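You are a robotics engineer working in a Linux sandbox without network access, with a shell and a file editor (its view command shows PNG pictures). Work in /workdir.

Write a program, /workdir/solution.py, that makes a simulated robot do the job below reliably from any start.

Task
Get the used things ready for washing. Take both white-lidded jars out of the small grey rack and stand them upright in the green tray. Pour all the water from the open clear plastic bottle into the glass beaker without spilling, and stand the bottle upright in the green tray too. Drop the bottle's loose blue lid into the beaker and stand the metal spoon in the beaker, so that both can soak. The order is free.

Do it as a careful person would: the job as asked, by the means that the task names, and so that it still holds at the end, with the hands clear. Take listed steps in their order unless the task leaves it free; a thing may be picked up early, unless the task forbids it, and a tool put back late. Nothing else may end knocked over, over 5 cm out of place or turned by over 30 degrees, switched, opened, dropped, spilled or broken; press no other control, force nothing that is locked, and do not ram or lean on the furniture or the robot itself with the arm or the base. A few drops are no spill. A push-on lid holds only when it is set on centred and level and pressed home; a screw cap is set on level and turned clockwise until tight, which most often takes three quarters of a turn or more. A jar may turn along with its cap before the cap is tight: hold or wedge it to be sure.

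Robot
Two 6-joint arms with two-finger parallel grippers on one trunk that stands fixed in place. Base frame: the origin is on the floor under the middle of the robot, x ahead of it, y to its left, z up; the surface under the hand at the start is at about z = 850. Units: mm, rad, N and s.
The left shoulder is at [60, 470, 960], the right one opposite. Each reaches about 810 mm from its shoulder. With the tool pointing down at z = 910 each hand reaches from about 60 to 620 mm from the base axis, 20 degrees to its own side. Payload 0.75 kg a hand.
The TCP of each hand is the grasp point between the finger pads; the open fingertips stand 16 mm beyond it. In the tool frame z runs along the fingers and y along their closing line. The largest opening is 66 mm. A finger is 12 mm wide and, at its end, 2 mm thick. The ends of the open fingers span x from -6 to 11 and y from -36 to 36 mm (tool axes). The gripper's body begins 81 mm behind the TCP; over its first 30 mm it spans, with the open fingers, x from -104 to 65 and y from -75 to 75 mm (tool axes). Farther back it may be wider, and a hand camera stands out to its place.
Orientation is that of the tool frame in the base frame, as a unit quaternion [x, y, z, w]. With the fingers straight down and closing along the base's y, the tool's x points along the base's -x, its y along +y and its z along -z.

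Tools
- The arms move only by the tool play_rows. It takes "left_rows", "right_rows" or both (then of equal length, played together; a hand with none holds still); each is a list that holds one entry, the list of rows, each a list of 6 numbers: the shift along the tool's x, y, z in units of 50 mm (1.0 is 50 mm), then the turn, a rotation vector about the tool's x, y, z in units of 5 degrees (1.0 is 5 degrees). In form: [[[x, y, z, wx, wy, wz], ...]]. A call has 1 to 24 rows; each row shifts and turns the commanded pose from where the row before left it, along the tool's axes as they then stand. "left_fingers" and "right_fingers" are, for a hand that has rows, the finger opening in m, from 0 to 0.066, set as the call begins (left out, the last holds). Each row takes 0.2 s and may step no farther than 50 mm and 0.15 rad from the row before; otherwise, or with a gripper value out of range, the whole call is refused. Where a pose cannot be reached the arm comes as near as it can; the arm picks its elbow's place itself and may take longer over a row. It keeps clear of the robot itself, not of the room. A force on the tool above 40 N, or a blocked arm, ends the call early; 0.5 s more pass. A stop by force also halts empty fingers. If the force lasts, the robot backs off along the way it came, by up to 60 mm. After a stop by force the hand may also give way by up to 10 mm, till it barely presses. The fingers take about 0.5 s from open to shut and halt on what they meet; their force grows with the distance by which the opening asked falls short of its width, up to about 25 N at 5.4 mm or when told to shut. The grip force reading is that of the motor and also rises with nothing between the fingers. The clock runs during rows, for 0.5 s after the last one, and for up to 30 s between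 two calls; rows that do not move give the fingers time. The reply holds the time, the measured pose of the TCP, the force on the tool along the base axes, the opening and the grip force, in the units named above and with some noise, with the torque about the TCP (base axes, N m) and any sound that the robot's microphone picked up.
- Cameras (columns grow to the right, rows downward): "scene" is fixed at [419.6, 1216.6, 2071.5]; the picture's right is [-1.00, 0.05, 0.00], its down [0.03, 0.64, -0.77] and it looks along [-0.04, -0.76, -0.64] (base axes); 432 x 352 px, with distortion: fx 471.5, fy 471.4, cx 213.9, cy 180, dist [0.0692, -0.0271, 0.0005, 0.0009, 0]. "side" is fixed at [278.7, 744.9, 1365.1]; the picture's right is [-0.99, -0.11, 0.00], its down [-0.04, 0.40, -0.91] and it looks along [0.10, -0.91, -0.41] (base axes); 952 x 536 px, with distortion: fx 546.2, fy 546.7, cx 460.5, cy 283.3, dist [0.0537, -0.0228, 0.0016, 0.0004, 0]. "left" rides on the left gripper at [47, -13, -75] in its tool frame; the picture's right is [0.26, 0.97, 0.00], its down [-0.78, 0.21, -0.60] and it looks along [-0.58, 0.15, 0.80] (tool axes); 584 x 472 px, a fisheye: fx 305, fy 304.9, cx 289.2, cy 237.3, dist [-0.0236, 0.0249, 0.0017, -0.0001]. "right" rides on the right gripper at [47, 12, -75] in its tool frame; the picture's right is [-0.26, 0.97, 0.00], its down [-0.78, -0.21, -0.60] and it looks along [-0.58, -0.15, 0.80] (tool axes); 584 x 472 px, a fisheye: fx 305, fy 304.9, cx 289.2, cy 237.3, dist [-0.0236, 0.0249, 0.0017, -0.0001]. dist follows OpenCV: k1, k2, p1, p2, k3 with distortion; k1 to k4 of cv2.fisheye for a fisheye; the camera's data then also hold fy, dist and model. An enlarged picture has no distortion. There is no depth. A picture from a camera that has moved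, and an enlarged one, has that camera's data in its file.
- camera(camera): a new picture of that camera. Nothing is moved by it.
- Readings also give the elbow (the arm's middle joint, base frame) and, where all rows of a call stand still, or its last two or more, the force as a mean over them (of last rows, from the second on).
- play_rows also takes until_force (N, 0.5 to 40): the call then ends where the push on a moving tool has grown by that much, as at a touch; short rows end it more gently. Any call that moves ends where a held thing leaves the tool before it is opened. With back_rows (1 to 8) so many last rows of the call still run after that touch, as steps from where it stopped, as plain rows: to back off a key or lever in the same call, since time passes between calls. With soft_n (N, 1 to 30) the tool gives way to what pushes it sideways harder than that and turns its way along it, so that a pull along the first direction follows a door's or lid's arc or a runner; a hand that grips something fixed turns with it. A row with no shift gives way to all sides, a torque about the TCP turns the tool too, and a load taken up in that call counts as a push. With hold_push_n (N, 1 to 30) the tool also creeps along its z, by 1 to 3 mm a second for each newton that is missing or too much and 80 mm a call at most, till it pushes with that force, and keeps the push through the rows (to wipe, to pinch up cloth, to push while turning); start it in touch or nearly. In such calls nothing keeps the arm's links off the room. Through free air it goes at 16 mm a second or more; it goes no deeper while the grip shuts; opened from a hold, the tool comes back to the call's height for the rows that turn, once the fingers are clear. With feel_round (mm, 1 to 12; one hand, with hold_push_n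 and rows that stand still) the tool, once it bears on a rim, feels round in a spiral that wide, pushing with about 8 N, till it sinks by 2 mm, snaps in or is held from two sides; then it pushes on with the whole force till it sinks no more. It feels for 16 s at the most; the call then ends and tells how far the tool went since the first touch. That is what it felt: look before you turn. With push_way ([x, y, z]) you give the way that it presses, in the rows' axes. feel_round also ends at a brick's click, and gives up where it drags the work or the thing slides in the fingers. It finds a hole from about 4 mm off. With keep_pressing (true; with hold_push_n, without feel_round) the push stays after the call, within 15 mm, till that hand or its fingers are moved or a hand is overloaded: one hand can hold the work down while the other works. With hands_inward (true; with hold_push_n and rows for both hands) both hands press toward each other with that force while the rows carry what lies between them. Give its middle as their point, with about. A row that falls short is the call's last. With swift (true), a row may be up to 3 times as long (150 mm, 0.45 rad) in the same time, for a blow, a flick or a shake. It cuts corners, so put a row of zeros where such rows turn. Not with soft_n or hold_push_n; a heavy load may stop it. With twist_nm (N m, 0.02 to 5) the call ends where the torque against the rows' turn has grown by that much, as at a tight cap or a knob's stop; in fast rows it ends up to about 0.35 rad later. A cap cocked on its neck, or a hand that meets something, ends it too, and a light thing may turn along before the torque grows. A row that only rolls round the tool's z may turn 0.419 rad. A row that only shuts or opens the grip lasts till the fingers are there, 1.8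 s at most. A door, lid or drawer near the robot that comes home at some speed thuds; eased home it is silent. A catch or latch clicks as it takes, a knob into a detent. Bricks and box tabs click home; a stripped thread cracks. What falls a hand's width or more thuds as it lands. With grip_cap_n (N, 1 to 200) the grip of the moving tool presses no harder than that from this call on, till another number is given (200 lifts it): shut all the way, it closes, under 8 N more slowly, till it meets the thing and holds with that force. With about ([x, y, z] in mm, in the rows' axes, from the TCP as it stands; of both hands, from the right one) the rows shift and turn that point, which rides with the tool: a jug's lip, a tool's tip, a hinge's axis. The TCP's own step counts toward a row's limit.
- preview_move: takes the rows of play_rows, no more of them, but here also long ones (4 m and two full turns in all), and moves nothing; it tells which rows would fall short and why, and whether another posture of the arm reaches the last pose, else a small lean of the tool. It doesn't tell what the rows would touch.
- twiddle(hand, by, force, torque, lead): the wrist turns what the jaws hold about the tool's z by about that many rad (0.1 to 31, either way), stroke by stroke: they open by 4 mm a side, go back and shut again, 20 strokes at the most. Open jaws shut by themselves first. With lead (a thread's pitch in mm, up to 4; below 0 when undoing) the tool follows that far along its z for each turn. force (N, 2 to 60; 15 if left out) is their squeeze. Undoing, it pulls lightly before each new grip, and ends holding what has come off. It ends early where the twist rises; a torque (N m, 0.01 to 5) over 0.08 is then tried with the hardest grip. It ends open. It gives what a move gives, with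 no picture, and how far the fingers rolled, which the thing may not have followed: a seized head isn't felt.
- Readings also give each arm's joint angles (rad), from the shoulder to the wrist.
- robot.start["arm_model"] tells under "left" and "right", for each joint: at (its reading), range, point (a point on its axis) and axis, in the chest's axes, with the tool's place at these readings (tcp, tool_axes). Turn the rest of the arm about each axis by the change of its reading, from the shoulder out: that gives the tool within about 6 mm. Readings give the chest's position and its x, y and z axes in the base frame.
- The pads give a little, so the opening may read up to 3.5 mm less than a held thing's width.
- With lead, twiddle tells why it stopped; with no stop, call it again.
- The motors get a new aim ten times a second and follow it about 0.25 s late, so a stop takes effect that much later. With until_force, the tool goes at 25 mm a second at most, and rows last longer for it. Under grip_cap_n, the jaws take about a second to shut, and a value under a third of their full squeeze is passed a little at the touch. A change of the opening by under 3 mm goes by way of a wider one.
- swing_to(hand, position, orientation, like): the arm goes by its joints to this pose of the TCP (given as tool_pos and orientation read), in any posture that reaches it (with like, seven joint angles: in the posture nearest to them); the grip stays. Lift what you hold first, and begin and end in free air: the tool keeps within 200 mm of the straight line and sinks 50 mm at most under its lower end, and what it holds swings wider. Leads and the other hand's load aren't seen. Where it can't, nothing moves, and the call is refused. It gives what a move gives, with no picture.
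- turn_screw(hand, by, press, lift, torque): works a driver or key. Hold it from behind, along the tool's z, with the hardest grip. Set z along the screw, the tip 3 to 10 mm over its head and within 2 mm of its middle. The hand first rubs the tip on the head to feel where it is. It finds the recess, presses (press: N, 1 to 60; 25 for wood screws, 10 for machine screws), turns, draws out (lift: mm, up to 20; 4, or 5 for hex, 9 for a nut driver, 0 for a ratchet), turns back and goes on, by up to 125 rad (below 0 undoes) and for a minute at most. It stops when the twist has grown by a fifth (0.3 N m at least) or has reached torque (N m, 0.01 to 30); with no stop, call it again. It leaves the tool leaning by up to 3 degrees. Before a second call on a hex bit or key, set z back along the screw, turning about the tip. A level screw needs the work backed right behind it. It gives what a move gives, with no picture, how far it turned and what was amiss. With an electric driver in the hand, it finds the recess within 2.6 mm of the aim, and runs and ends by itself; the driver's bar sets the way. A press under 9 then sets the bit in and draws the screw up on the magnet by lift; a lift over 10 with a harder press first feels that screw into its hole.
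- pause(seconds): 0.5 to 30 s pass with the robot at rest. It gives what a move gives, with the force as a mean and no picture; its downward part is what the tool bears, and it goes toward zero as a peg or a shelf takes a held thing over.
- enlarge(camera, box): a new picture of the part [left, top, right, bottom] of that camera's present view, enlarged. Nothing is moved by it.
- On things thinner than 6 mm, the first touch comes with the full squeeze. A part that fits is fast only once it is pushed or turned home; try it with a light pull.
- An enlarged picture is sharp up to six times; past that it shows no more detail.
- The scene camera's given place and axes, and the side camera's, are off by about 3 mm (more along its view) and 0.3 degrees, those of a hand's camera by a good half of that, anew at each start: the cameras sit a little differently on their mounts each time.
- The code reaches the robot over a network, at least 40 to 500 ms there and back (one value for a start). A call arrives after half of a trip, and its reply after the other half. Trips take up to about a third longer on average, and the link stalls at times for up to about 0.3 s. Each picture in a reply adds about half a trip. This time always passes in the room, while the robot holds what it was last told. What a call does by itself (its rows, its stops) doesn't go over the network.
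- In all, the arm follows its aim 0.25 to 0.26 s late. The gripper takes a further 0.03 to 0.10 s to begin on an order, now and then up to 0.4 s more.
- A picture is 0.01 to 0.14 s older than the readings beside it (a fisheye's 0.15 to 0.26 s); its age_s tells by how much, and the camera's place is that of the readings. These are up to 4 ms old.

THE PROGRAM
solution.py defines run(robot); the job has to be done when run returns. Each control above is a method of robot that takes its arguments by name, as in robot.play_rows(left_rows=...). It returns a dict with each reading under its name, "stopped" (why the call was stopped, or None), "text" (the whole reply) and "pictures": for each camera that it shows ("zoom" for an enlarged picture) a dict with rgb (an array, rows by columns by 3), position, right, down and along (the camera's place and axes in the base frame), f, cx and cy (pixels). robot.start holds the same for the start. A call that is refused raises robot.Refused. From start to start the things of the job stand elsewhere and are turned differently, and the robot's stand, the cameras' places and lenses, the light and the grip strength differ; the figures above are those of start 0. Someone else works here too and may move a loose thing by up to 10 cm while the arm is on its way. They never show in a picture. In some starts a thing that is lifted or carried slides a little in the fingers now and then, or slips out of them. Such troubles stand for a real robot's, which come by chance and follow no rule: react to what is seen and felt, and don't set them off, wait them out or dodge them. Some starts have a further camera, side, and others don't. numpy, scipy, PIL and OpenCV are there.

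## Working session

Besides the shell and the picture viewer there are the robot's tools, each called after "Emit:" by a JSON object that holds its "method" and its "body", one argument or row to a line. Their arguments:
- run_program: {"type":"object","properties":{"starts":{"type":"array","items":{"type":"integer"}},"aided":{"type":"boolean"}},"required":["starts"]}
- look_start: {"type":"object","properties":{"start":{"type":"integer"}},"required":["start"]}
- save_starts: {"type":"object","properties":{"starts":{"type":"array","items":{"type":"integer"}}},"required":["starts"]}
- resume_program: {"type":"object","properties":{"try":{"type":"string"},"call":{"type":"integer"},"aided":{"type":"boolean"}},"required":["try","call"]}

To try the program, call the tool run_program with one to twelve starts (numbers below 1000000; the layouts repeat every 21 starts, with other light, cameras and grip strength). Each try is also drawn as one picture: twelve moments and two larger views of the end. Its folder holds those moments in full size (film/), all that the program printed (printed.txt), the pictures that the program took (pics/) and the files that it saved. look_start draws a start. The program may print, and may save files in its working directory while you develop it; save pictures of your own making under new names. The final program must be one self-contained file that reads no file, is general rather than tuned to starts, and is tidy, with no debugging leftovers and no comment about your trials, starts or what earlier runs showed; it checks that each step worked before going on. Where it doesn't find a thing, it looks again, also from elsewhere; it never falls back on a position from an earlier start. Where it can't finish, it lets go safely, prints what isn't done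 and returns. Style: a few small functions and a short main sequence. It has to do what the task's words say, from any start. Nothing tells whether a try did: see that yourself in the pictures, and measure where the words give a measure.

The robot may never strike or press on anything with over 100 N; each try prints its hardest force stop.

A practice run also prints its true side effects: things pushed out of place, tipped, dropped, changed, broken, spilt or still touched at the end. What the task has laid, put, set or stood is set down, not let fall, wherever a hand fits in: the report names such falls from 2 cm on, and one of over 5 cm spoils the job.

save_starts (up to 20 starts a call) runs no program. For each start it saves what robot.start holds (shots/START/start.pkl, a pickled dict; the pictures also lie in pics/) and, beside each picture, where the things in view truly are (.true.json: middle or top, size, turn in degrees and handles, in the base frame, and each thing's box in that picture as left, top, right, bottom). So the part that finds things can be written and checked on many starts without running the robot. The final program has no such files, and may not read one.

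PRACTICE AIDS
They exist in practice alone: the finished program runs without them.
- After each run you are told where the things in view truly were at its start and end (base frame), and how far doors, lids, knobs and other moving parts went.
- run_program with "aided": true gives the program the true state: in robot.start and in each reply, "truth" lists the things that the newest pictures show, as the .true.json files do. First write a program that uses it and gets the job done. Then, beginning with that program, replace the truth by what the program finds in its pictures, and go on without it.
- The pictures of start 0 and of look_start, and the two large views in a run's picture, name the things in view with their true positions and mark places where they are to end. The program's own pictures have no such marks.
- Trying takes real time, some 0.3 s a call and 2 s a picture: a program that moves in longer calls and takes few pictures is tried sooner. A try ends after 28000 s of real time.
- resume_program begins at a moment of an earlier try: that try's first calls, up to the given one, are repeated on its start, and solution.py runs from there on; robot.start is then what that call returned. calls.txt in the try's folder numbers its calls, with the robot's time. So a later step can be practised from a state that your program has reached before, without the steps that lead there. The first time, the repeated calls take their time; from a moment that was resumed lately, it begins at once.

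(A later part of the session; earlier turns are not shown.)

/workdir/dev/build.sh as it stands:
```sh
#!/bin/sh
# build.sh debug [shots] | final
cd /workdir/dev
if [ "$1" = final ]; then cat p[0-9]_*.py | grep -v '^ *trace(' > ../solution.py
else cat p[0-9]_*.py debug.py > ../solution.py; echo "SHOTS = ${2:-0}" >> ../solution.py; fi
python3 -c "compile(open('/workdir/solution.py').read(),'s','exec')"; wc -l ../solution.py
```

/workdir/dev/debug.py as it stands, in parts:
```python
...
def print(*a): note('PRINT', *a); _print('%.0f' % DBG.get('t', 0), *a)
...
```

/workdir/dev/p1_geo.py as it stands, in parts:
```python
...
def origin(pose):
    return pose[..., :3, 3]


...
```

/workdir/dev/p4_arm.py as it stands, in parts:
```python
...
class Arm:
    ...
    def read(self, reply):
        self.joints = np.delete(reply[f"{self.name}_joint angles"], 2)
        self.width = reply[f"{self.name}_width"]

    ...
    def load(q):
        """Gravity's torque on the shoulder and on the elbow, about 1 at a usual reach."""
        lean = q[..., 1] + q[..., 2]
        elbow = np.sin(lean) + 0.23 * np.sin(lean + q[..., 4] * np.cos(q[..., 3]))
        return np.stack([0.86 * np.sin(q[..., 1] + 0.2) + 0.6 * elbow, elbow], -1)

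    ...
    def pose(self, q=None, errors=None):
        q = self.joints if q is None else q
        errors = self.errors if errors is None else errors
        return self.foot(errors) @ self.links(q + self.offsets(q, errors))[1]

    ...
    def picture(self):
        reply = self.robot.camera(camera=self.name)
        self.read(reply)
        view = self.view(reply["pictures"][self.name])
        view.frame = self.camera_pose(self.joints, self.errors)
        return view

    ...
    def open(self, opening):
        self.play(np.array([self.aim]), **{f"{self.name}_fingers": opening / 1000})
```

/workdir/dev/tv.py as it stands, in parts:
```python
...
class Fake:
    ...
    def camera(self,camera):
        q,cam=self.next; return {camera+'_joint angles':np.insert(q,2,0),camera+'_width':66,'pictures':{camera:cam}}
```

```bash
cd /workdir/dev; cat p6_moves.py p7_job.py debug.py
```

```text
# ------------------------------------------------------------------------------------- moves

OPEN = 66.0
HEADINGS = np.arange(0, 360, 12) * DEG


class Move:
    """A series of poses of a hand, the posture in which its arm takes them, and what that costs."""

    def __init__(self, arm, poses=None, flip=1, cost=np.inf):
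        self.arm, self.poses, self.flip, self.cost = arm, poses, flip, cost

    def path(self):
        path = np.nan if self.poses is None else self.arm.solve(self.poses, self.flip)
        if np.isnan(path).any():
            raise Failed(f"the {self.arm.name} arm does not get there")
        return path


def crowding(gaps):
    """What it costs to come this near to the obstacles."""
    return np.where(gaps.min(-1) > 2, (np.maximum(25 - gaps, 0) ** 2).sum(-1) / 80, np.inf)


def choose(world, arm, moves, opening, ignore=(), cost=0.0):
    """The best of the moves (n x k poses of the hand) by posture, clearance and the given cost."""
    paths = np.array([arm.solve(moves, 1), arm.solve(moves, -1)])
    strains = arm.strain(paths) + 0.15 * np.nan_to_num(length(paths[:, :, 0] - arm.joints))
    best, flips, costs = Move(arm), strains.argmin(0), strains.min(0) + cost
    for batch in np.array_split(np.argsort(costs), len(costs) // 12 + 1):
        batch = batch[costs[batch] < best.cost - 0.5]
        if not len(batch):
            break
        total = costs[batch] + crowding(world.gaps(*arm.body(paths[flips[batch], batch], opening), *ignore).min(1))
        if total.min() < best.cost:
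            index = batch[np.argmin(total)]
            best = Move(arm, moves[index], 1 - 2 * flips[index], total.min())
    return best


def holds(arm, thing):
    width = 2 * thing.kind.size[1]
    return 1 < arm.width < 14 if thing.kind is SPOON else width - 9 < arm.width < width + 4


def go(arm, path, speed=1.0):
    stopped = arm.follow(path, speed)
    if arm.held and not holds(arm, arm.held):
        raise Failed(f"the {arm.held.name} slipped out of the fingers")
    if stopped:
        raise Failed(f"the {arm.name} arm was stopped ({stopped})")


def travel(world, arm, goal):
    """Go to the joint angles by the joints, rising and drawing in as far as it takes to keep clear."""
    ways = []
    for rise, draw in grid((0, 0.12, 0.25, 0.4, 0.6), (0, 0.7, 1.4)):
        detour = rise * np.array([0, -1, draw, 0, 0, 0])
        corners = np.clip([arm.joints, arm.joints + detour, goal + detour, goal], *arm.limits)
        ways.append(np.vstack([np.linspace(corners[i], corners[i + 1], count) for i, count in enumerate((5, 36, 5))]))
    ways = np.array(ways)
    tools, gaps = arm.pose(ways), world.gaps(*arm.body(ways, arm.width))
    costs = length(np.diff(origin(tools), axis=1)).sum(1) / 200
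    if arm.held:
        gaps = np.minimum(gaps, world.gaps(placed(tools, arm.cargo()), 0))
    if arm.held is world.bottle:
        costs += 40 * np.maximum(0.93 - (tools @ inverse(arm.grip))[..., 2, 2].min(1), 0)
    nearest = np.minimum(gaps[:, 0], gaps[:, -1])
    costs += crowding(gaps.min(1) + np.maximum(5 - nearest, 0))
    if costs.min() == np.inf:
        raise Failed(f"the {arm.name} arm has no clear way")
    go(arm, ways[np.argmin(costs)], 0.8 if arm.held else 1.0)


def park(world, arm):
    """Move the hand out to its own side, where it hides nothing."""
    side = np.sign(arm.shoulder[1])
    pose = shift(arm.shoulder + [15, side * 340, 190]) @ attitude(side * np.pi / 2, np.pi / 2)
    if length(origin(arm.pose() - pose)) > 40:
        travel(world, arm, arm.solve(pose, 1))
        arm.anchor()


def take_over(world, arm):
    for other in world.arms:
        if other is not arm:
            park(world, other)


def look_at(world, arm, point, pitch, things=()):
    """Look at the point from about this pitch, with the things in sight; returns the things seen."""
    heading, tilt, aside, back = grid(HEADINGS, np.arange(25, 111, 12) * DEG, (-0.6, -0.3, 0, 0.3, 0.6), (130, 190, 260)).T
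    poses = shift(point) @ attitude(heading, tilt) @ shift(-back[:, None] * (Z - 0.25 * X + np.outer(aside, Y)))
    view = arm.view(arm.camera)
    hidden = sum(1 - view.shown(thing.kind, inverse(poses) @ thing.pose) for thing in things)
    cost = ((tilt - pitch) / 0.2) ** 2 + np.abs(back - 190) / 100 + np.abs(aside) + 8 * hidden
    move = choose(world, arm, poses[:, None], arm.width, cost=cost)
    if move.cost == np.inf:
        return []
    take_over(world, arm)
    travel(world, arm, move.path()[0])
    return world.look(arm)


def prepare(world, arm):
    """Calibrate the arm by looking at the things nearest to it, steeply and slantwise."""
    things = sorted(world.standing(), key=lambda thing: length(origin(thing.pose) - arm.shoulder))
    for group, pitch in ((things[:4], 85), (things[1:6], 55), (things[:3], 65), (things[2:], 75)):
        if group and not arm.calibrated():
            look_at(world, arm, np.mean([origin(thing.pose) for thing in group], 0), pitch * DEG, group)


def approaches(poses, grip):
    """For each pose of a thing: the hand comes along its fingers to the grip, and lifts it."""
    hands = (poses @ grip)[:, None]
    return np.concatenate([hands @ shift(np.outer([-90, -60, -30, 0], Z)), shift(np.outer([20, 45], Z)) @ hands], 1)


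def spun(poses):
    """Each pose of a round thing at every heading."""
    return (shift(origin(poses)).reshape(-1, 1, 4, 4) @ turn(Z, HEADINGS)).reshape(-1, 4, 4)


# ------------------------------------------------------------------------------ pick and place

def gripped_at(point, pitches, tips=False, rolls=(0,)):
    """Poses of a hand that has the point between its pads, or its fingertips down at it."""
    return [shift(np.add(point, 7 * np.cos(pitch) * tips * Z)) @ attitude(0, pitch, roll) @ shift(-16 * tips * Z)
            for pitch, roll in grid(pitches, rolls) * DEG]


GRIPS = {JAR: gripped_at((0, 0, 46), (28, 40, 52, 66, 80)),
         BOTTLE: gripped_at((0, 0, 42), (25, 32, 40)) + gripped_at((0, 0, 52), [20]),
         LID: gripped_at((0, 0, 0), (90, 75, 60), tips=True),
         SPOON: gripped_at((-34, 0, 0), (45, 58, 70, 82), tips=True, rolls=(0, 180))
         + gripped_at((-46, 0, 0), (78, 90), tips=True, rolls=(0, 180))}
PRESS = {JAR: 0, BOTTLE: 0, LID: 1, SPOON: 4}      # how far into the bench the soft arm aims the fingertips
HAND_OVER = 12.0                                   # what it costs to pass a thing on by way of the bench


def locate(world, thing):
    """Find the thing if its place is not known: with the scene camera, then with the hands."""
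    if thing.pose is None:
        take_over(world, None)
        world.survey()
    for point in grid((370, 560), (190, 10, -170, -350), [BENCH]):
        if thing.pose is None:
            arm = min(world.arms, key=lambda arm: length(arm.shoulder - point))
            prepare(world, arm)
            look_at(world, arm, point, 70 * DEG)
            world.seek(thing, world.view, point, 130, 4)
    if thing.pose is None:
        raise Failed(f"the {thing.name} is not to be seen")


def confirm(world, arm, thing):
    """See where the thing is now, with the hand that holds something else."""
    locate(world, thing)
    pitch = 60 * DEG if arm.held is world.spoon else np.arcsin(-arm.grip[2, 2])
    if thing not in look_at(world, arm, origin(thing.pose) + thing.kind.middle, pitch, [thing]):
        thing.pose = None
        locate(world, thing)


def ways_to_take(world, thing):
    """Each arm's best approach for each grip, with that grip. The spoon turns as askew fingers shut."""
    if world.holder(thing):
        return [(Move(world.holder(thing), cost=0), world.holder(thing).grip)]
    skews = np.array([0, -12, 12]) * DEG
    poses = thing.pose @ shift(-40 * X) @ turn(Z, skews) @ shift(40 * X) if thing.kind is SPOON else spun(thing.pose)
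    ways = [(choose(world, arm, approaches(shift(-PRESS[thing.kind] * Z) @ poses, grip), OPEN, [thing],
                    12 * np.abs(skews) if thing.kind is SPOON else 0), grip)
            for arm in world.arms for grip in GRIPS[thing.kind]]
    return sorted(ways, key=lambda way: way[0].cost)


def plan_pick(world, thing, later):
    """The approach and the grip that cost least, together with what is to be done with the thing later."""
    least, best = np.inf, None
    for move, grip in ways_to_take(world, thing):
        cost = move.cost + later(move.arm, grip) if move.cost < least else np.inf
        if cost < least:
            least, best = cost, (move, grip)
    if not best:
        raise Failed(f"there is no way to take the {thing.name}")
    trace('plan', thing, least, *best)
    return best


def pick(world, thing, later):
    """Take the thing up, once the hand has seen it from close by; returns the arm that holds it."""
    for _ in range(6):
        if world.holder(thing):
            return world.holder(thing)
        locate(world, thing)
        prepare(world, plan_pick(world, thing, later)[0].arm)
        (move, grip), planned = plan_pick(world, thing, later), thing.pose
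        take_over(world, move.arm)
        travel(world, move.arm, move.path()[0])
        if thing not in world.look(move.arm):
            thing.pose = None
        elif length(origin(thing.pose - planned)) < 12:
            move.poses = thing.pose @ inverse(planned) @ move.poses
            grasp(thing, move, grip)
    raise Failed(f"the {thing.name} is not where it is seen from afar")


def grasp(thing, move, grip):
    arm, path = move.arm, move.path()
    go(arm, path[:4], 0.5)
    if not PRESS[thing.kind]:
        arm.settle(path[3])
    arm.open(0)
    trace('grasp', thing, arm, path[3])
    if not holds(arm, thing):
        arm.open(OPEN)
        go(arm, path[2::-1], 0.5)
        raise Failed(f"the fingers missed the {thing.name}")
    arm.held, arm.grip, thing.pose = thing, grip, None
    go(arm, path[4:], 0.4)


def plan_stand(world, arm, grip, thing, spots, cost=0.0):
    """The best way to stand the thing on one of the spots."""
    cost = cost + crowding(world.gaps(spots[:, None] + thing.kind.hull, 8, thing, world.tray)[:, 1:])
    if cost.min() == np.inf:
        return Move(arm)
    moves = approaches(spun(shift(spots[cost < np.inf] - 4 * Z)), grip)
    return choose(world, arm, moves, 2 * thing.kind.size[1] + 14, [thing], np.repeat(cost[cost < np.inf], len(HEADINGS)))


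def plan_bench(world, arm):
    """The best way to stand what the arm holds on the open bench, in good reach of the other arm."""
    spots = grid(np.arange(330, 540, 35), np.arange(-280, 290, 35), [BENCH])
    spots = spots[world.tray.margin(spots) < -60]
    return plan_stand(world, arm, arm.grip, arm.held, spots, np.abs(length(spots - arm.shoulder * [1, -1, 1]) - 520) / 40)


def stand(world, move):
    """Set what the hand holds down by the move, let go, draw back, and see that it stands."""
    arm, thing, path = move.arm, move.arm.held, move.path()
    travel(world, arm, path[-1])
    go(arm, path[4:2:-1], 0.3)
    trace('stand', thing, arm, path[3])
    arm.held = None
    arm.open(min(arm.width + 16, OPEN))
    world.put(thing, shift(origin(move.poses[3] @ inverse(arm.grip)) + 4 * Z), 4)
    go(arm, path[2::-1], 0.5)
    arm.open(OPEN)
    if thing not in world.look(arm):
        thing.pose = None
        raise Failed(f"the {thing.name} is not seen standing")


# -------------------------------------------------------------------------------------- tray

def tray_spots(world, thing, count):
    long, wide = TRAY.size[:2] - TRAY.wall - thing.kind.size[0] - 14
    return placed(world.tray.pose, grid(np.linspace(-long, long, 2 * count - 1), np.linspace(-wide, wide, count), [4]))


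def allot(world, first):
    """The spot, in the tray's frame, where the first thing leaves the best room for those that follow."""
    choices = []
    for thing in [first] + [jar for jar in world.standing(first) if jar.kind is JAR and not jar.done]:
        ways, options = ways_to_take(world, thing), []
        for spot in tray_spots(world, thing, 3):
            cost, move = min(((min(take.cost, HAND_OVER), plan_stand(world, take.arm, grip, thing, spot[None]))
                              for take, grip in ways), key=lambda pair: pair[0] + pair[1].cost)
            hand = move.arm.body(move.path(), OPEN - 14)[0].reshape(-1, 3) if move.cost < np.inf else spot
            options.append((min(cost + move.cost, 50), Thing(thing.name, thing.kind, shift(spot)),
                            np.vstack([hand, spot + thing.kind.hull * 1.4])))
        choices.append(options)

    def total(choice):
        return sum(option[0] for option in choice) + sum(
            min(crowding(one[1].distance(other[2]).min(keepdims=True)), 50) for one, other in combinations(choice, 2))

    return origin(inverse(world.tray.pose) @ min(product(*choices), key=total)[0][1].pose)


def plan_tray(world, arm, grip, thing, spot):
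    """The best way to stand the thing in the tray, near its allotted spot."""
    spots = tray_spots(world, thing, 5)
    return plan_stand(world, arm, grip, thing, spots, length(spots - placed(world.tray.pose, spot[None])) / 4)


def stand_in_tray(world, thing):
    """Stand the thing in the tray; the other arm takes it over from the bench if that one reaches better."""
    for patience in (HAND_OVER, 3 * HAND_OVER, 100, 100):
        locate(world, world.tray)
        if not world.holder(thing):
            locate(world, thing)
            if world.tray.margin(origin(thing.pose)) > thing.kind.size[0]:
                thing.done = True
                return
        spot = allot(world, thing)
        arm = pick(world, thing, lambda arm, grip: min(plan_tray(world, arm, grip, thing, spot).cost, patience))
        confirm(world, arm, world.tray)
        move = plan_tray(world, arm, arm.grip, thing, spot)
        trace('tray', move.cost, spot)
        stand(world, move if move.cost < patience else plan_bench(world, arm))
    raise Failed(f"no arm gets the {thing.name} to the tray")


# ------------------------------------------------------------------------------------ beaker

LIP = np.array([16.3, 0, 94])
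TILTS = np.linspace(0, 135, 19)
LIP_OVER_RIM = np.interp(TILTS, (0, 30, 45, 60, 75, 90, 110), (115, 92, 66, 46, 32, 24, 20))


def plan_pour(world, arm, grip):
    """The best way to tip the bottle over the beaker, with its lip just inside the near rim."""
    way, spin = grid(HEADINGS, np.array([-90, -75, -60, -45, 45, 60, 75, 90]) * DEG).T[..., None]
    lips = shift(np.outer(LIP_OVER_RIM + BEAKER.size[2], Z) - 12 * X) @ turn(Y, TILTS * DEG) @ shift(-LIP)
    return choose(world, arm, world.beaker.pose @ turn(Z, way) @ lips @ turn(Z, spin) @ grip, 51, [world.bottle])


def pour(world, bottle):
    spot = allot(world, bottle)
    arm = pick(world, bottle, lambda arm, grip: plan_pour(world, arm, grip).cost
               + min(plan_tray(world, arm, grip, bottle, spot).cost, HAND_OVER))
    confirm(world, arm, world.beaker)
    path = plan_pour(world, arm, arm.grip).path()
    travel(world, arm, path[0])
    go(arm, path[TILTS < 65], 0.7)
    trace('pour', bottle, arm, path[8])
    go(arm, path[(TILTS > 65) & (TILTS < 91)], 0.25)
    trace('pour', bottle, arm, path[12])
    go(arm, path[TILTS > 91], 0.35)
    world.robot.pause(seconds=3)
    trace('pour', bottle, arm, path[18])
    go(arm, path[::-1], 0.8)


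def plan_drop(world, arm, grip):
    return choose(world, arm, approaches(spun(shift((BEAKER.size[2] + 4) * Z) @ world.beaker.pose), grip), 52, [world.lid])


def drop_in_beaker(world, lid):
    arm = pick(world, lid, lambda arm, grip: plan_drop(world, arm, grip).cost)
    confirm(world, arm, world.beaker)
    path = plan_drop(world, arm, arm.grip).path()
    travel(world, arm, path[-1])
    go(arm, path[4:2:-1], 0.4)
    trace('drop', lid, arm, path[3])
    arm.held = None
    arm.open(52)
    lid.done = True
    go(arm, path[2::-1], 0.5)
    arm.open(OPEN)
    world.look(arm)


def plan_dip(world, arm, grip):
    """The best way to lower the spoon, bowl first, to the bottom of the beaker, and to draw back from it."""
    heading, lean = grid(HEADINGS, np.array([-10, 0, 10]) * DEG).T
    spoons = world.beaker.pose @ shift(50 * Z) @ turn(Z, heading) @ turn(Y, np.pi / 2 + lean) @ shift([-25, 0, -7])
    down = spoons[:, None] @ shift(np.outer([-115, -85, -55, -25, 0], X)) @ grip
    moves = np.concatenate([down, down[:, -1:] @ shift(np.outer([-35, -70], Z))], 1)
    return choose(world, arm, moves, 24, [world.spoon], 3 * np.abs(lean))


def stand_in_beaker(world, spoon):
    arm = pick(world, spoon, lambda arm, grip: plan_dip(world, arm, grip).cost)
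    confirm(world, arm, world.beaker)
    path = plan_dip(world, arm, arm.grip).path()
    travel(world, arm, path[0])
    trace('dip', spoon, arm, path[0])
    go(arm, path[1:5], 0.35)
    trace('dip', spoon, arm, path[4])
    arm.held = None
    arm.open(24)
    spoon.done = True
    go(arm, path[5:], 0.4)
    arm.open(OPEN)
    world.look(arm)


# --------------------------------------------------------------------------------------- job

def recover(world):
    """After a mishap: forget what has left the fingers, and lift the hands off the bench."""
    for arm in world.arms:
        if not (arm.held and holds(arm, arm.held)):
            arm.held = None
            arm.open(OPEN)
        if arm.pose()[2, 3] < BENCH + 130:
            arm.follow(arm.joints[None] - [0, 0.17, 0, 0, 0, 0], 0.5)


def attempt(world, task, step, thing):
    """Do a step of the job, and try again after a mishap."""
    for _ in range(4):
        try:
            return step(world, thing)
        except (Failed, world.robot.Refused) as error:
            print(f"Trouble with: {task}: {error}")
            trace('trouble')
            recover(world)
    print(f"Not done: {task}")


def run(robot):
    world = Map(robot)
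    trace('world', world)
    for arm in world.arms:
        arm.anchor()
    for thing in world.things:
        attempt(world, f"find the {thing.name}", locate, thing)
    attempt(world, "pour the water into the beaker", pour, world.bottle)
    for thing in (world.bottle, *world.jars):
        attempt(world, f"stand the {thing.name} in the tray", stand_in_tray, thing)
    attempt(world, "drop the lid into the beaker", drop_in_beaker, world.lid)
    attempt(world, "stand the spoon in the beaker", stand_in_beaker, world.spoon)
    take_over(world, None)


# ---- practice only
import pickle, time, traceback
np.set_printoptions(suppress=True, linewidth=250, precision=1)
LOG = dict(events=[], calls=[]); DBG = {}
TN = {'tray': ['jar tray'], 'beaker': ['lab beaker'], 'lid': ['water bottle lid'], 'bottle': ['rinse water bottle'], 'spoon': ['powder spoon'],
      'first jar': ['slurry jar', 'sample jar'], 'second jar': ['slurry jar', 'sample jar']}
TRUE = {}
def note(*a):
    LOG.setdefault('lines', []).append('%5.1f ' % DBG.get('t', 0) + ' '.join(str(x) for x in a))
class Rec:
    def __init__(self, robot): self._r = robot; self.start = robot.start; self.Refused = robot.Refused; LOG['start'] = robot.start
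    def __getattr__(self, name):
        def call(**k):
            r = getattr(self._r, name)(**k); DBG['t'] = r.get('t', DBG.get('t')); DBG['n'] = DBG.get('n', 0) + 1
            LOG['calls'].append((name, k, r))
            if r.get('stopped'): note('STOP call', DBG['n'], name, r['stopped'])
            for line in r['text'].split('\n'):
                if 'sound' in line.lower() or 'heard' in line.lower(): note('SOUND', line[:200])
            for t in r.get('truth') or []:
                if t['name'] in sum(TN.values(), []):
                    c = np.array(t.get('centre', t.get('top')))
                    if t['name'] in TRUE and length((c - TRUE[t['name']][0])[:2]) > 2.5 and c[2] < 900: note('  TRUE moved', t['name'], TRUE[t['name']][0], '->', c, 'tilt', t.get('tilt'))
                    TRUE[t['name']] = c, t
            return r
        return call
def trace(tag, *a):
    W = DBG.get('world')
    if tag == 'world': DBG['world'] = a[0]
    elif tag in ('  see', '  seek'):
        t, sc, P, view = a
        off = '' if t.pose is None else 'lat %.1f dep %.1f' % (length(np.cross(origin(P - view.frame), origin(t.pose - view.frame))) / view.away(P), view.away(P) - view.away(t.pose))
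        note(tag, t.name, '%.2f' % sc, 'd%.0f' % view.away(P), off, origin(P) if tag == '  seek' else '')
        LOG['events'].append((tag, DBG['n'], t.name, sc, P, view.frame.copy()))
    elif tag == 'plan':
        t, cost, m, g = a; note('plan', t.name, m.arm.name, 'cost %.1f' % cost, 'pitch %.0f' % (np.arcsin(-g[2, 2]) / DEG), 'h %.0f' % g[2, 3], 'flip', m.flip)
    elif tag in ('grasp', 'stand', 'pour', 'drop', 'dip'):
        t, arm, q = a; E = inverse(arm.pose(q)) @ arm.pose()
        note(tag, t.name, 'call', DBG['n'], 'at', origin(arm.pose(q)), 'miss', origin(arm.pose() - arm.pose(q)), 'rot %.1f' % (length(rotation_vector(E)) / DEG), 'w', arm.width, 'q', q)
        LOG['events'].append((tag, DBG['n'], t.name, arm.name, arm.pose(), arm.grip))
        if SHOTS and 'side' in W.robot.start['pictures']:
            cam = W.robot.start['pictures']['side']; c = to_pixels(cam, placed(inverse(camera_frame(cam)), origin(arm.pose())[None] - 30 * Z))[0]
            h = 150 * cam['f'] / length(origin(arm.pose()) - cam['position']); c = np.clip(c, [h * 1.4, h * 0.8], np.array(cam['rgb'].shape[1::-1]) - [h * 1.4 + 1, h * 0.8 + 1])
            r = W.robot.enlarge(camera='side', box=[int(v) for v in (c[0] - h * 1.4, c[1] - h * 0.8, c[0] + h * 1.4, c[1] + h * 0.8)])
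            LOG['events'].append(('shot', DBG['n'], tag + ' ' + t.name))
            for x in r.get('truth') or []:
                if x['name'] in TN[t.name] and length(x['centre'] - origin(arm.pose())) < 70: note('     truth', x['name'], x['centre'], 'tilt', x.get('tilt'), 'in hand', placed(inverse(arm.pose()), np.array([x['centre']]))[0])
    else: note(tag, *a)
_look = Map.look
def look(self, arm, *a, **k):
    note('look', arm.name, 'call', DBG['n'] + 1, origin(arm.pose()), 'held', arm.held and arm.held.name)
    out = _look(self, arm, *a, **k)
    LOG['events'].append(('look', DBG['n'], arm.name, self.view.frame.copy(), {t.name: t.pose for t in self.things}, arm.held and arm.held.name, arm.grip, [t.name for t in out]))
    note('  errors', arm.errors[:10] / DEG, arm.errors[10:])
    return out
Map.look = look
_run = run
_print = print
def print(*a): note('PRINT', *a); _print('%.0f' % DBG.get('t', 0), *a)
def run(robot):
    t0 = time.time()
    try: _run(Rec(robot))
    except Exception: _print(traceback.format_exc())
    _print('robot time %.0f, real %.0f, calls %d' % (DBG.get('t', 0), time.time() - t0, DBG['n']))
    open('trace.txt', 'w').write('\n'.join(LOG.get('lines', [])))
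    pickle.dump(LOG, open('log.pkl', 'wb'))
```

Emit:
{"method": "run_program", "body": {
  "starts": [0],
  "aided": true
}}

```text
start 0: the program ran to its end; ended at 42 s after 16 calls; force stops 0; side effects: none; picture: runs/007_start0/film.png
truly, at the start (base frame, mm): rinse water bottle middle [480.0, -71.0, 897.0], turned -87.0 degrees; lab beaker middle [351.0, 21.0, 897.0], turned 116.0 degrees; jar tray top [608.0, 80.0, 854.0], turned -100.0 degrees; slurry jar middle [401.0, 280.0, 878.0], turned -90.0 degrees; sample jar middle [401.0, 200.0, 878.0], turned -50.0 degrees; water bottle lid middle [320.0, 140.0, 855.0], turned -90.0 degrees; powder spoon middle [295.0, -204.0, 857.0], turned -78.0 degrees; emergency stop button middle [580.0, -440.0, 1093.0], slid to 0.0 (shut 0.0, open 8.0); mixer hood middle [500.0, -645.0, 977.0], turned to -0.0 degrees (shut 0.0, open 80.0); cell power switch middle [598.0, -440.0, 1016.0], turned to 90.0 degrees (shut 0.0, open 90.0); jar lid middle [401.0, 200.0, 901.0], turned -50.0 degrees; mixer start button middle [384.0, -653.0, 890.0], slid to -0.0 (shut 0.0, open 4.0); cell light switch middle [597.0, -385.0, 1016.0], turned to 90.0 degrees (shut 0.0, open 90.0); mixer cup middle [500.0, -645.0, 940.0], turned to -0.0 degrees (shut 0.0, open 360.0); jar lid middle [401.0, 280.0, 901.0], turned -90.0 degrees; mixer time dial middle [379.0, -694.0, 888.0], turned to 0.0 degrees (shut 0.0, open 90.0)
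truly, at the end (base frame, mm): rinse water bottle middle [480.0, -71.0, 897.0], turned -87.0 degrees; lab beaker middle [351.0, 21.0, 897.0], turned 116.0 degrees; jar tray top [608.0, 80.0, 854.0], turned -100.0 degrees; slurry jar middle [401.0, 280.0, 878.0], turned -90.0 degrees; sample jar middle [401.0, 200.0, 878.0], turned -50.0 degrees; water bottle lid middle [320.0, 140.0, 855.0], turned -90.0 degrees; powder spoon middle [295.0, -204.0, 857.0], turned -78.0 degrees; jar lid middle [401.0, 200.0, 901.0], turned -50.0 degrees; transfer rack middle [420.0, 240.0, 858.0], turned -90.0 degrees; jar lid middle [401.0, 280.0, 901.0], turned -90.0 degrees; jar tray middle [608.0, 80.0, 864.0], turned -100.0 degrees; back button middle [602.0, -275.0, 1018.0], slid to -0.0 (shut 0.0, open 4.0); lab balance tare button middle [371.0, 970.0, 911.0], slid to -0.0 (shut 0.0, open 2.0); next button middle [602.0, -330.0, 1018.0], slid to -0.0 (shut 0.0, open 4.0); lab balance side door middle [490.0, 929.0, 1042.0], slid to 0.0 (shut 0.0, open 108.0)
truly, parts that move: emergency stop button slides from 0 (shut) to 8 (open) mm: 0 at the start, 0 to 0 on the way, 0 at the end; mixer hood turns from 0 (shut) to 80 (open) degrees: -0 at the start, -0 to -0 on the way, -0 at the end; cell power switch turns from 0 (shut) to 90 (open) degrees: 90 at the start, 90 to 90 on the way, 90 at the end; mixer start button slides from 0 (shut) to 4 (open) mm: -0 at the start, -0 to -0 on the way, -0 at the end; cell light switch turns from 0 (shut) to 90 (open) degrees: 90 at the start, 90 to 90 on the way, 90 at the end; mixer cup turns from 0 (shut) to 360 (open) degrees: -0 at the start, -0 to -0 on the way, -0 at the end; mixer time dial turns from 0 (shut) to 90 (open) degrees: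 0 at the start, 0 to 0 on the way, 0 at the end; next button slides from 0 (shut) to 4 (open) mm: -0 at the start, -0 to -0 on the way, -0 at the end
Traceback (most recent call last):
  File "solution.py", line 1139, in run
    try: _run(Rec(robot))
         ~~~~^^^^^^^^^^^^
  File "solution.py", line 1071, in run
    attempt(world, "pour the water into the beaker", pour, world.bottle)
    ~~~~~~~^^^^^^^^^^^^^^^^^^^^^^^^^^^^^^^^^^^^^^^^^^^^^^^^^^^^^^^^^^^^^
  File "solution.py", line 1056, in attempt
    return step(world, thing)
  File "solution.py", line 981, in pour
    arm = pick(world, bottle, lambda arm, grip: plan_pour(world, arm, grip).cost
  File "solution.py", line 855, in pick
    prepare(world, plan_pick(world, thing, later)[0].arm)
    ~~~~~~~^^^^^^^^^^^^^^^^^^^^^^^^^^^^^^^^^^^^^^^^^^^^^^
  File "solution.py", line 769, in prepare
    look_at(world, arm, np.mean([origin(thing.pose) for thing in group], 0), pitch * DEG, group)
    ~~~~~~~^^^^^^^^^^^^^^^^^^^^^^^^^^^^^^^^^^^^^^^^^^^^^^^^^^^^^^^^^^^^^^^^^^^^^^^^^^^^^^^^^^^^^
  File "solution.py", line 761, in look_at
    return world.look(arm)
           ~~~~~~~~~~^^^^^
  File "solution.py", line 1129, in look
    out = _look(self, arm, *a, **k)
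  File "solution.py", line 640, in look
    view = self.view = arm.picture()
                       ~~~~~~~~~~~^^
  File "solution.py", line 434, in picture
    self.read(reply)
    ~~~~~~~~~^^^^^^^
  File "solution.py", line 364, in read
    self.joints = np.delete(reply[f"{self.name}_joint angles"], 2)
                            ~~~~~^^^^^^^^^^^^^^^^^^^^^^^^^^^^^
KeyError: 'right_joint angles'

robot time 42, real 86, calls 16
```

```bash
cd /workdir/runs/007_start0; cat trace.txt; echo; cat calls.txt | cut -c1-200; python3 -c "
import pickle
L=pickle.load(open('log.pkl','rb'))
for n,k,r in L['calls'][-3:]: print(n, [x for x in r.keys()], r['text'][:900])
for n,k,r in L['calls'][:3]: print(n, [x for x in r.keys()], r['text'][:900])
"
```

```text
 15.8   seek tray 0.74 d1683  [605.9  71.2 852. ]
 15.8   seek rack 0.66 d1567  [418.6 232.5 852. ]
 15.8   seek beaker 0.74 d1712  [348.2  17.2 852. ]
 15.8   seek lid 0.85 d1634  [317.9 133.6 852. ]
 15.8   seek first jar 0.69 d1543  [398.7 271.2 852. ]
 15.8   seek second jar 0.62 d1594  [398.9 191.  852. ]
 15.8   seek bottle 0.67 d1780  [478.8 -78.8 852. ]
 15.8   seek spoon 0.64 d1884  [ 293.1 -213.7  852. ]
 15.8 plan bottle right cost 6.8 pitch 20 h 52 flip -1
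 41.5 look right call 16 [ 296.2  -35.9 1031.5] held None
1 0.8 s swing_to
2 1.6 s swing_to
3 7.0 s play_rows
4 10.0 s play_rows
5 10.7 s swing_to
6 15.1 s play_rows
7 15.8 s swing_to
8 15.9 s enlarge
9 16.0 s enlarge
10 16.0 s enlarge
11 16.1 s enlarge
12 16.2 s enlarge
13 16.3 s enlarge
14 38.4 s play_rows
15 41.5 s play_rows
16 41.6 s camera
play_rows ['stopped', 'text', 't', 'left_tool_pos', 'left_orientation', 'left_contact_force', 'left_moment', 'left_width', 'left_finger_force', 'left_joint angles', 'left_elbow', 'right_tool_pos', 'right_orientation', 'right_contact_force', 'right_moment', 'right_width', 'right_finger_force', 'right_joint angles', 'right_elbow', "right joints allow a turn about the tool's z of", 'chest position', 'chest axes', 'truth', 'pictures'] t: 38.4
left_tool_pos: [73.9, 815.4, 1145.7]
left_orientation: [-0.706, 0.708, -0.002, 0.001]
left_contact_force: [0.1, -3.0, -0.2]
left_moment: [0.08, 0.04, 0.03]
left_width: 65.9
left_finger_force: 0.1
left_joint angles: [-1.532, -0.003, 0.0, 1.286, 0.003, 1.862, 0.035]
left_elbow: [62.0, 528.0, 1260.1]
right_tool_pos: [269.3, -337.3, 1040.5]
right_orientation: [0.143, 0.984, -0.095, -0.054]
right_contact_force: [-8.4, -6.3, -3.9]
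right_moment: [-0.17, 0.29, 0.0]
right_width: 65.9
right_finger_force: 0.1
right_joint angles: [0.616, -0.227, 0.0, 1.899, -0.063, 1.679, 0.904]
right_elbow: [52.0, -475.9, 1266.0]
right joints allow a turn about the tool's z of: [2.094, -3.84]
chest position: [0.1, 0.0, 960.1]
chest axes: [[1.0, 0.0, 0.0], [0.0, 1.0, 0.0], [0.0, 0.0, 1.0]]
play_rows ['stopped', 'text', 't', 'left_tool_pos', 'left_orientation', 'left_contact_force', 'left_moment', 'left_width', 'left_finger_force', 'left_joint angles', 'left_elbow', 'right_tool_pos', 'right_orientation', 'right_contact_force', 'right_moment', 'right_width', 'right_finger_force', 'right_joint angles', 'right_elbow', "right joints allow a turn about the tool's z of", 'chest position', 'chest axes', 'truth', 'pictures'] t: 41.5
left_tool_pos: [73.8, 815.4, 1145.6]
left_orientation: [-0.706, 0.708, -0.002, 0.001]
left_contact_force: [0.2, -2.9, -1.2]
left_moment: [0.05, 0.03, 0.01]
left_width: 65.9
left_finger_force: 0.0
left_joint angles: [-1.532, -0.003, 0.0, 1.286, 0.003, 1.862, 0.035]
left_elbow: [62.0, 529.1, 1259.9]
right_tool_pos: [296.4, -36.0, 1031.6]
right_orientation: [0.003, 0.999, -0.003, 0.045]
right_contact_force: [-8.8, -19.0, -8.5]
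right_moment: [0.29, -0.17, 0.02]
right_width: 65.9
right_finger_force: 0.1
right_joint angles: [1.105, 0.468, 0.0, 1.004, -0.08, 1.635, 1.105]
right_elbow: [145.1, -301.9, 1200.9]
right joints allow a turn about the tool's z of: [1.92, -4.014]
chest position: [0.1, 0.0, 960.1]
chest axes: [[1.0, 0.0, 0.0], [0.0, 1.0, 0.0], [0.0, 0.0, 1.0]]
camera ['stopped', 'text', 'taken', 'truth', 'pictures'] taken
swing_to ['stopped', 'text', 't', 'left_tool_pos', 'left_orientation', 'left_contact_force', 'left_moment', 'left_width', 'left_finger_force', 'left_joint angles', 'left_elbow', 'right_tool_pos', 'right_orientation', 'right_contact_force', 'right_moment', 'right_width', 'right_finger_force', 'right_joint angles', 'right_elbow', 'chest position', 'chest axes', 'truth', 'pictures'] t: 0.8
left_tool_pos: [252.9, 142.2, 1190.9]
left_orientation: [0.001, 1.0, 0.005, -0.004]
left_contact_force: [-0.8, 0.8, 4.7]
left_moment: [-0.04, 0.02, -0.03]
left_width: 65.9
left_finger_force: 0.1
left_joint angles: [1.038, 0.22, 0.0, 0.824, 0.002, 2.112, 1.037]
left_elbow: [123.1, 363.1, 1239.9]
right_tool_pos: [300.7, -470.0, 1158.2]
right_orientation: [0.002, 1.0, 0.0, -0.003]
right_contact_force: [-1.2, -0.2, -1.5]
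right_moment: [0.05, -0.25, 0.01]
right_width: 65.9
right_finger_force: 0.0
right_joint angles: [0.0, -0.335, 0.0, 1.583, 0.0, 1.901, 0.002]
right_elbow: [17.9, -469.9, 1263.0]
chest position: [0.1, 0.0, 960.1]
chest axes: [[1.0, 0.0, 0.0], [0.0, 1.0, 0.0], [0.0, 0.0, 1.0]]
swing_to ['stopped', 'text', 't', 'left_tool_pos', 'left_orientation', 'left_contact_force', 'left_moment', 'left_width', 'left_finger_force', 'left_joint angles', 'left_elbow', 'right_tool_pos', 'right_orientation', 'right_contact_force', 'right_moment', 'right_width', 'right_finger_force', 'right_joint angles', 'right_elbow', 'chest position', 'chest axes', 'truth', 'pictures'] t: 1.6
left_tool_pos: [252.9, 142.2, 1190.8]
left_orientation: [0.001, 1.0, 0.005, -0.004]
left_contact_force: [0.4, 1.4, 3.1]
left_moment: [0.0, 0.0, -0.02]
left_width: 65.9
left_finger_force: 0.1
left_joint angles: [1.038, 0.22, 0.0, 0.824, 0.002, 2.112, 1.037]
left_elbow: [123.1, 363.1, 1239.9]
right_tool_pos: [300.7, -469.9, 1158.2]
right_orientation: [0.001, 1.0, 0.0, -0.003]
right_contact_force: [0.5, 0.2, 4.1]
right_moment: [0.07, 0.04, 0.05]
right_width: 65.9
right_finger_force: 0.0
right_joint angles: [0.0, -0.335, 0.0, 1.583, 0.0, 1.901, 0.002]
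right_elbow: [17.9, -469.9, 1263.0]
chest position: [0.1, 0.0, 960.1]
chest axes: [[1.0, 0.0, 0.0], [0.0, 1.0, 0.0], [0.0, 0.0, 1.0]]
play_rows ['stopped', 'text', 't', 'left_tool_pos', 'left_orientation', 'left_contact_force', 'left_moment', 'left_width', 'left_finger_force', 'left_joint angles', 'left_elbow', 'right_tool_pos', 'right_orientation', 'right_contact_force', 'right_moment', 'right_width', 'right_finger_force', 'right_joint angles', 'right_elbow', "left joints allow a turn about the tool's z of", 'chest position', 'chest axes', 'truth', 'pictures'] t: 7.0
left_tool_pos: [110.9, 594.0, 1073.1]
left_orientation: [-0.622, 0.773, -0.059, -0.108]
left_contact_force: [3.2, 8.0, 7.1]
left_moment: [-0.43, 0.1, 0.03]
left_width: 65.9
left_finger_force: 0.1
left_joint angles: [-1.18, -0.586, 0.0, 2.077, -0.002, 1.897, 0.175]
left_elbow: [16.1, 363.0, 1243.0]
right_tool_pos: [300.7, -470.0, 1157.4]
right_orientation: [0.001, 1.0, 0.0, -0.005]
right_contact_force: [-1.8, -0.8, 1.7]
right_moment: [-0.04, 0.01, -0.04]
right_width: 65.9
right_finger_force: 0.0
right_joint angles: [0.0, -0.333, 0.0, 1.585, 0.0, 1.901, 0.002]
right_elbow: [17.9, -469.9, 1263.0]
left joints allow a turn about the tool's z of: [3.142, -2.793]
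chest position: [0.1, 0.0, 960.1]
chest axes: [[1.0, 0.0, 0.0], [0.0, 1.0, 0.0], [0.0, 0.0, 1.0]]
```

```bash
cd /workdir/dev; python3 - <<'E'
s=open('p4_arm.py').read()
s=s.replace('''        reply = self.robot.camera(camera=self.name)
        self.read(reply)
        view = self.view(reply["pictures"][self.name])
''','''        self.read(self.robot.pause(seconds=0.5))
        view = self.view(self.robot.camera(camera=self.name)["pictures"][self.name])
''')
open('p4_arm.py','w').write(s)
s=open('debug.py').read()
s=s.replace("DBG['n'] + 1, origin(arm.pose())","DBG['n'] + 2, origin(arm.pose())")
open('debug.py','w').write(s)
E
./build.sh debug 1
```

```text
1143 ../solution.py
```

Emit:
{"method": "run_program", "body": {
  "starts": [0],
  "aided": true
}}

```text
start 0: the program ran to its end; ended at 319 s after 159 calls; force stops 0; side effects: none; picture: runs/008_start0/film.png
truly, at the start (base frame, mm): rinse water bottle middle [480.0, -71.0, 897.0], turned -87.0 degrees; lab beaker middle [351.0, 21.0, 897.0], turned 116.0 degrees; jar tray top [608.0, 80.0, 854.0], turned -100.0 degrees; slurry jar middle [401.0, 280.0, 878.0], turned -90.0 degrees; sample jar middle [401.0, 200.0, 878.0], turned -50.0 degrees; water bottle lid middle [320.0, 140.0, 855.0], turned -90.0 degrees; powder spoon middle [295.0, -204.0, 857.0], turned -78.0 degrees; emergency stop button middle [580.0, -440.0, 1093.0], slid to 0.0 (shut 0.0, open 8.0); mixer hood middle [500.0, -645.0, 977.0], turned to -0.0 degrees (shut 0.0, open 80.0); cell power switch middle [598.0, -440.0, 1016.0], turned to 90.0 degrees (shut 0.0, open 90.0); jar lid middle [401.0, 200.0, 901.0], turned -50.0 degrees; mixer start button middle [384.0, -653.0, 890.0], slid to -0.0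 (shut 0.0, open 4.0); cell light switch middle [597.0, -385.0, 1016.0], turned to 90.0 degrees (shut 0.0, open 90.0); mixer cup middle [500.0, -645.0, 940.0], turned to -0.0 degrees (shut 0.0, open 360.0); jar lid middle [401.0, 280.0, 901.0], turned -90.0 degrees; mixer time dial middle [379.0, -694.0, 888.0], turned to 0.0 degrees (shut 0.0, open 90.0)
truly, at the end (base frame, mm): rinse water bottle middle [621.0, 14.0, 901.0], turned -49.0 degrees; lab beaker middle [351.0, 21.0, 897.0], turned 116.0 degrees; jar tray top [608.0, 80.0, 854.0], turned -100.0 degrees; slurry jar middle [643.0, 106.0, 878.0], turned -5.0 degrees; sample jar middle [581.0, 83.0, 878.0], turned -62.0 degrees; water bottle lid middle [352.0, 13.0, 859.0], turned -114.0 degrees; powder spoon middle [353.0, 46.0, 928.0], turned -93.0 degrees; mixer time dial middle [379.0, -694.0, 888.0], turned to 0.0 degrees (shut 0.0, open 90.0); mixer start button middle [384.0, -653.0, 890.0], slid to -0.0 (shut 0.0, open 4.0)
truly, parts that move: emergency stop button slides from 0 (shut) to 8 (open) mm: 0 at the start, 0 to 0 on the way, 0 at the end; mixer hood turns from 0 (shut) to 80 (open) degrees: -0 at the start, -0 to -0 on the way, -0 at the end; cell power switch turns from 0 (shut) to 90 (open) degrees: 90 at the start, 90 to 90 on the way, 90 at the end; mixer start button slides from 0 (shut) to 4 (open) mm: -0 at the start, -0 to -0 on the way, -0 at the end; cell light switch turns from 0 (shut) to 90 (open) degrees: 90 at the start, 90 to 90 on the way, 90 at the end; mixer cup turns from 0 (shut) to 360 (open) degrees: -0 at the start, -0 to -0 on the way, -0 at the end; mixer time dial turns from 0 (shut) to 90 (open) degrees: 0 at the start, 0 to 0 on the way, 0 at the end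; next button slides from 0 (shut) to 4 (open) mm: -0 at the start, -0 to -0 on the way, -0 at the end
135 Trouble with: stand the bottle in the tray: the bottle is not seen standing
robot time 319, real 777, calls 159
```

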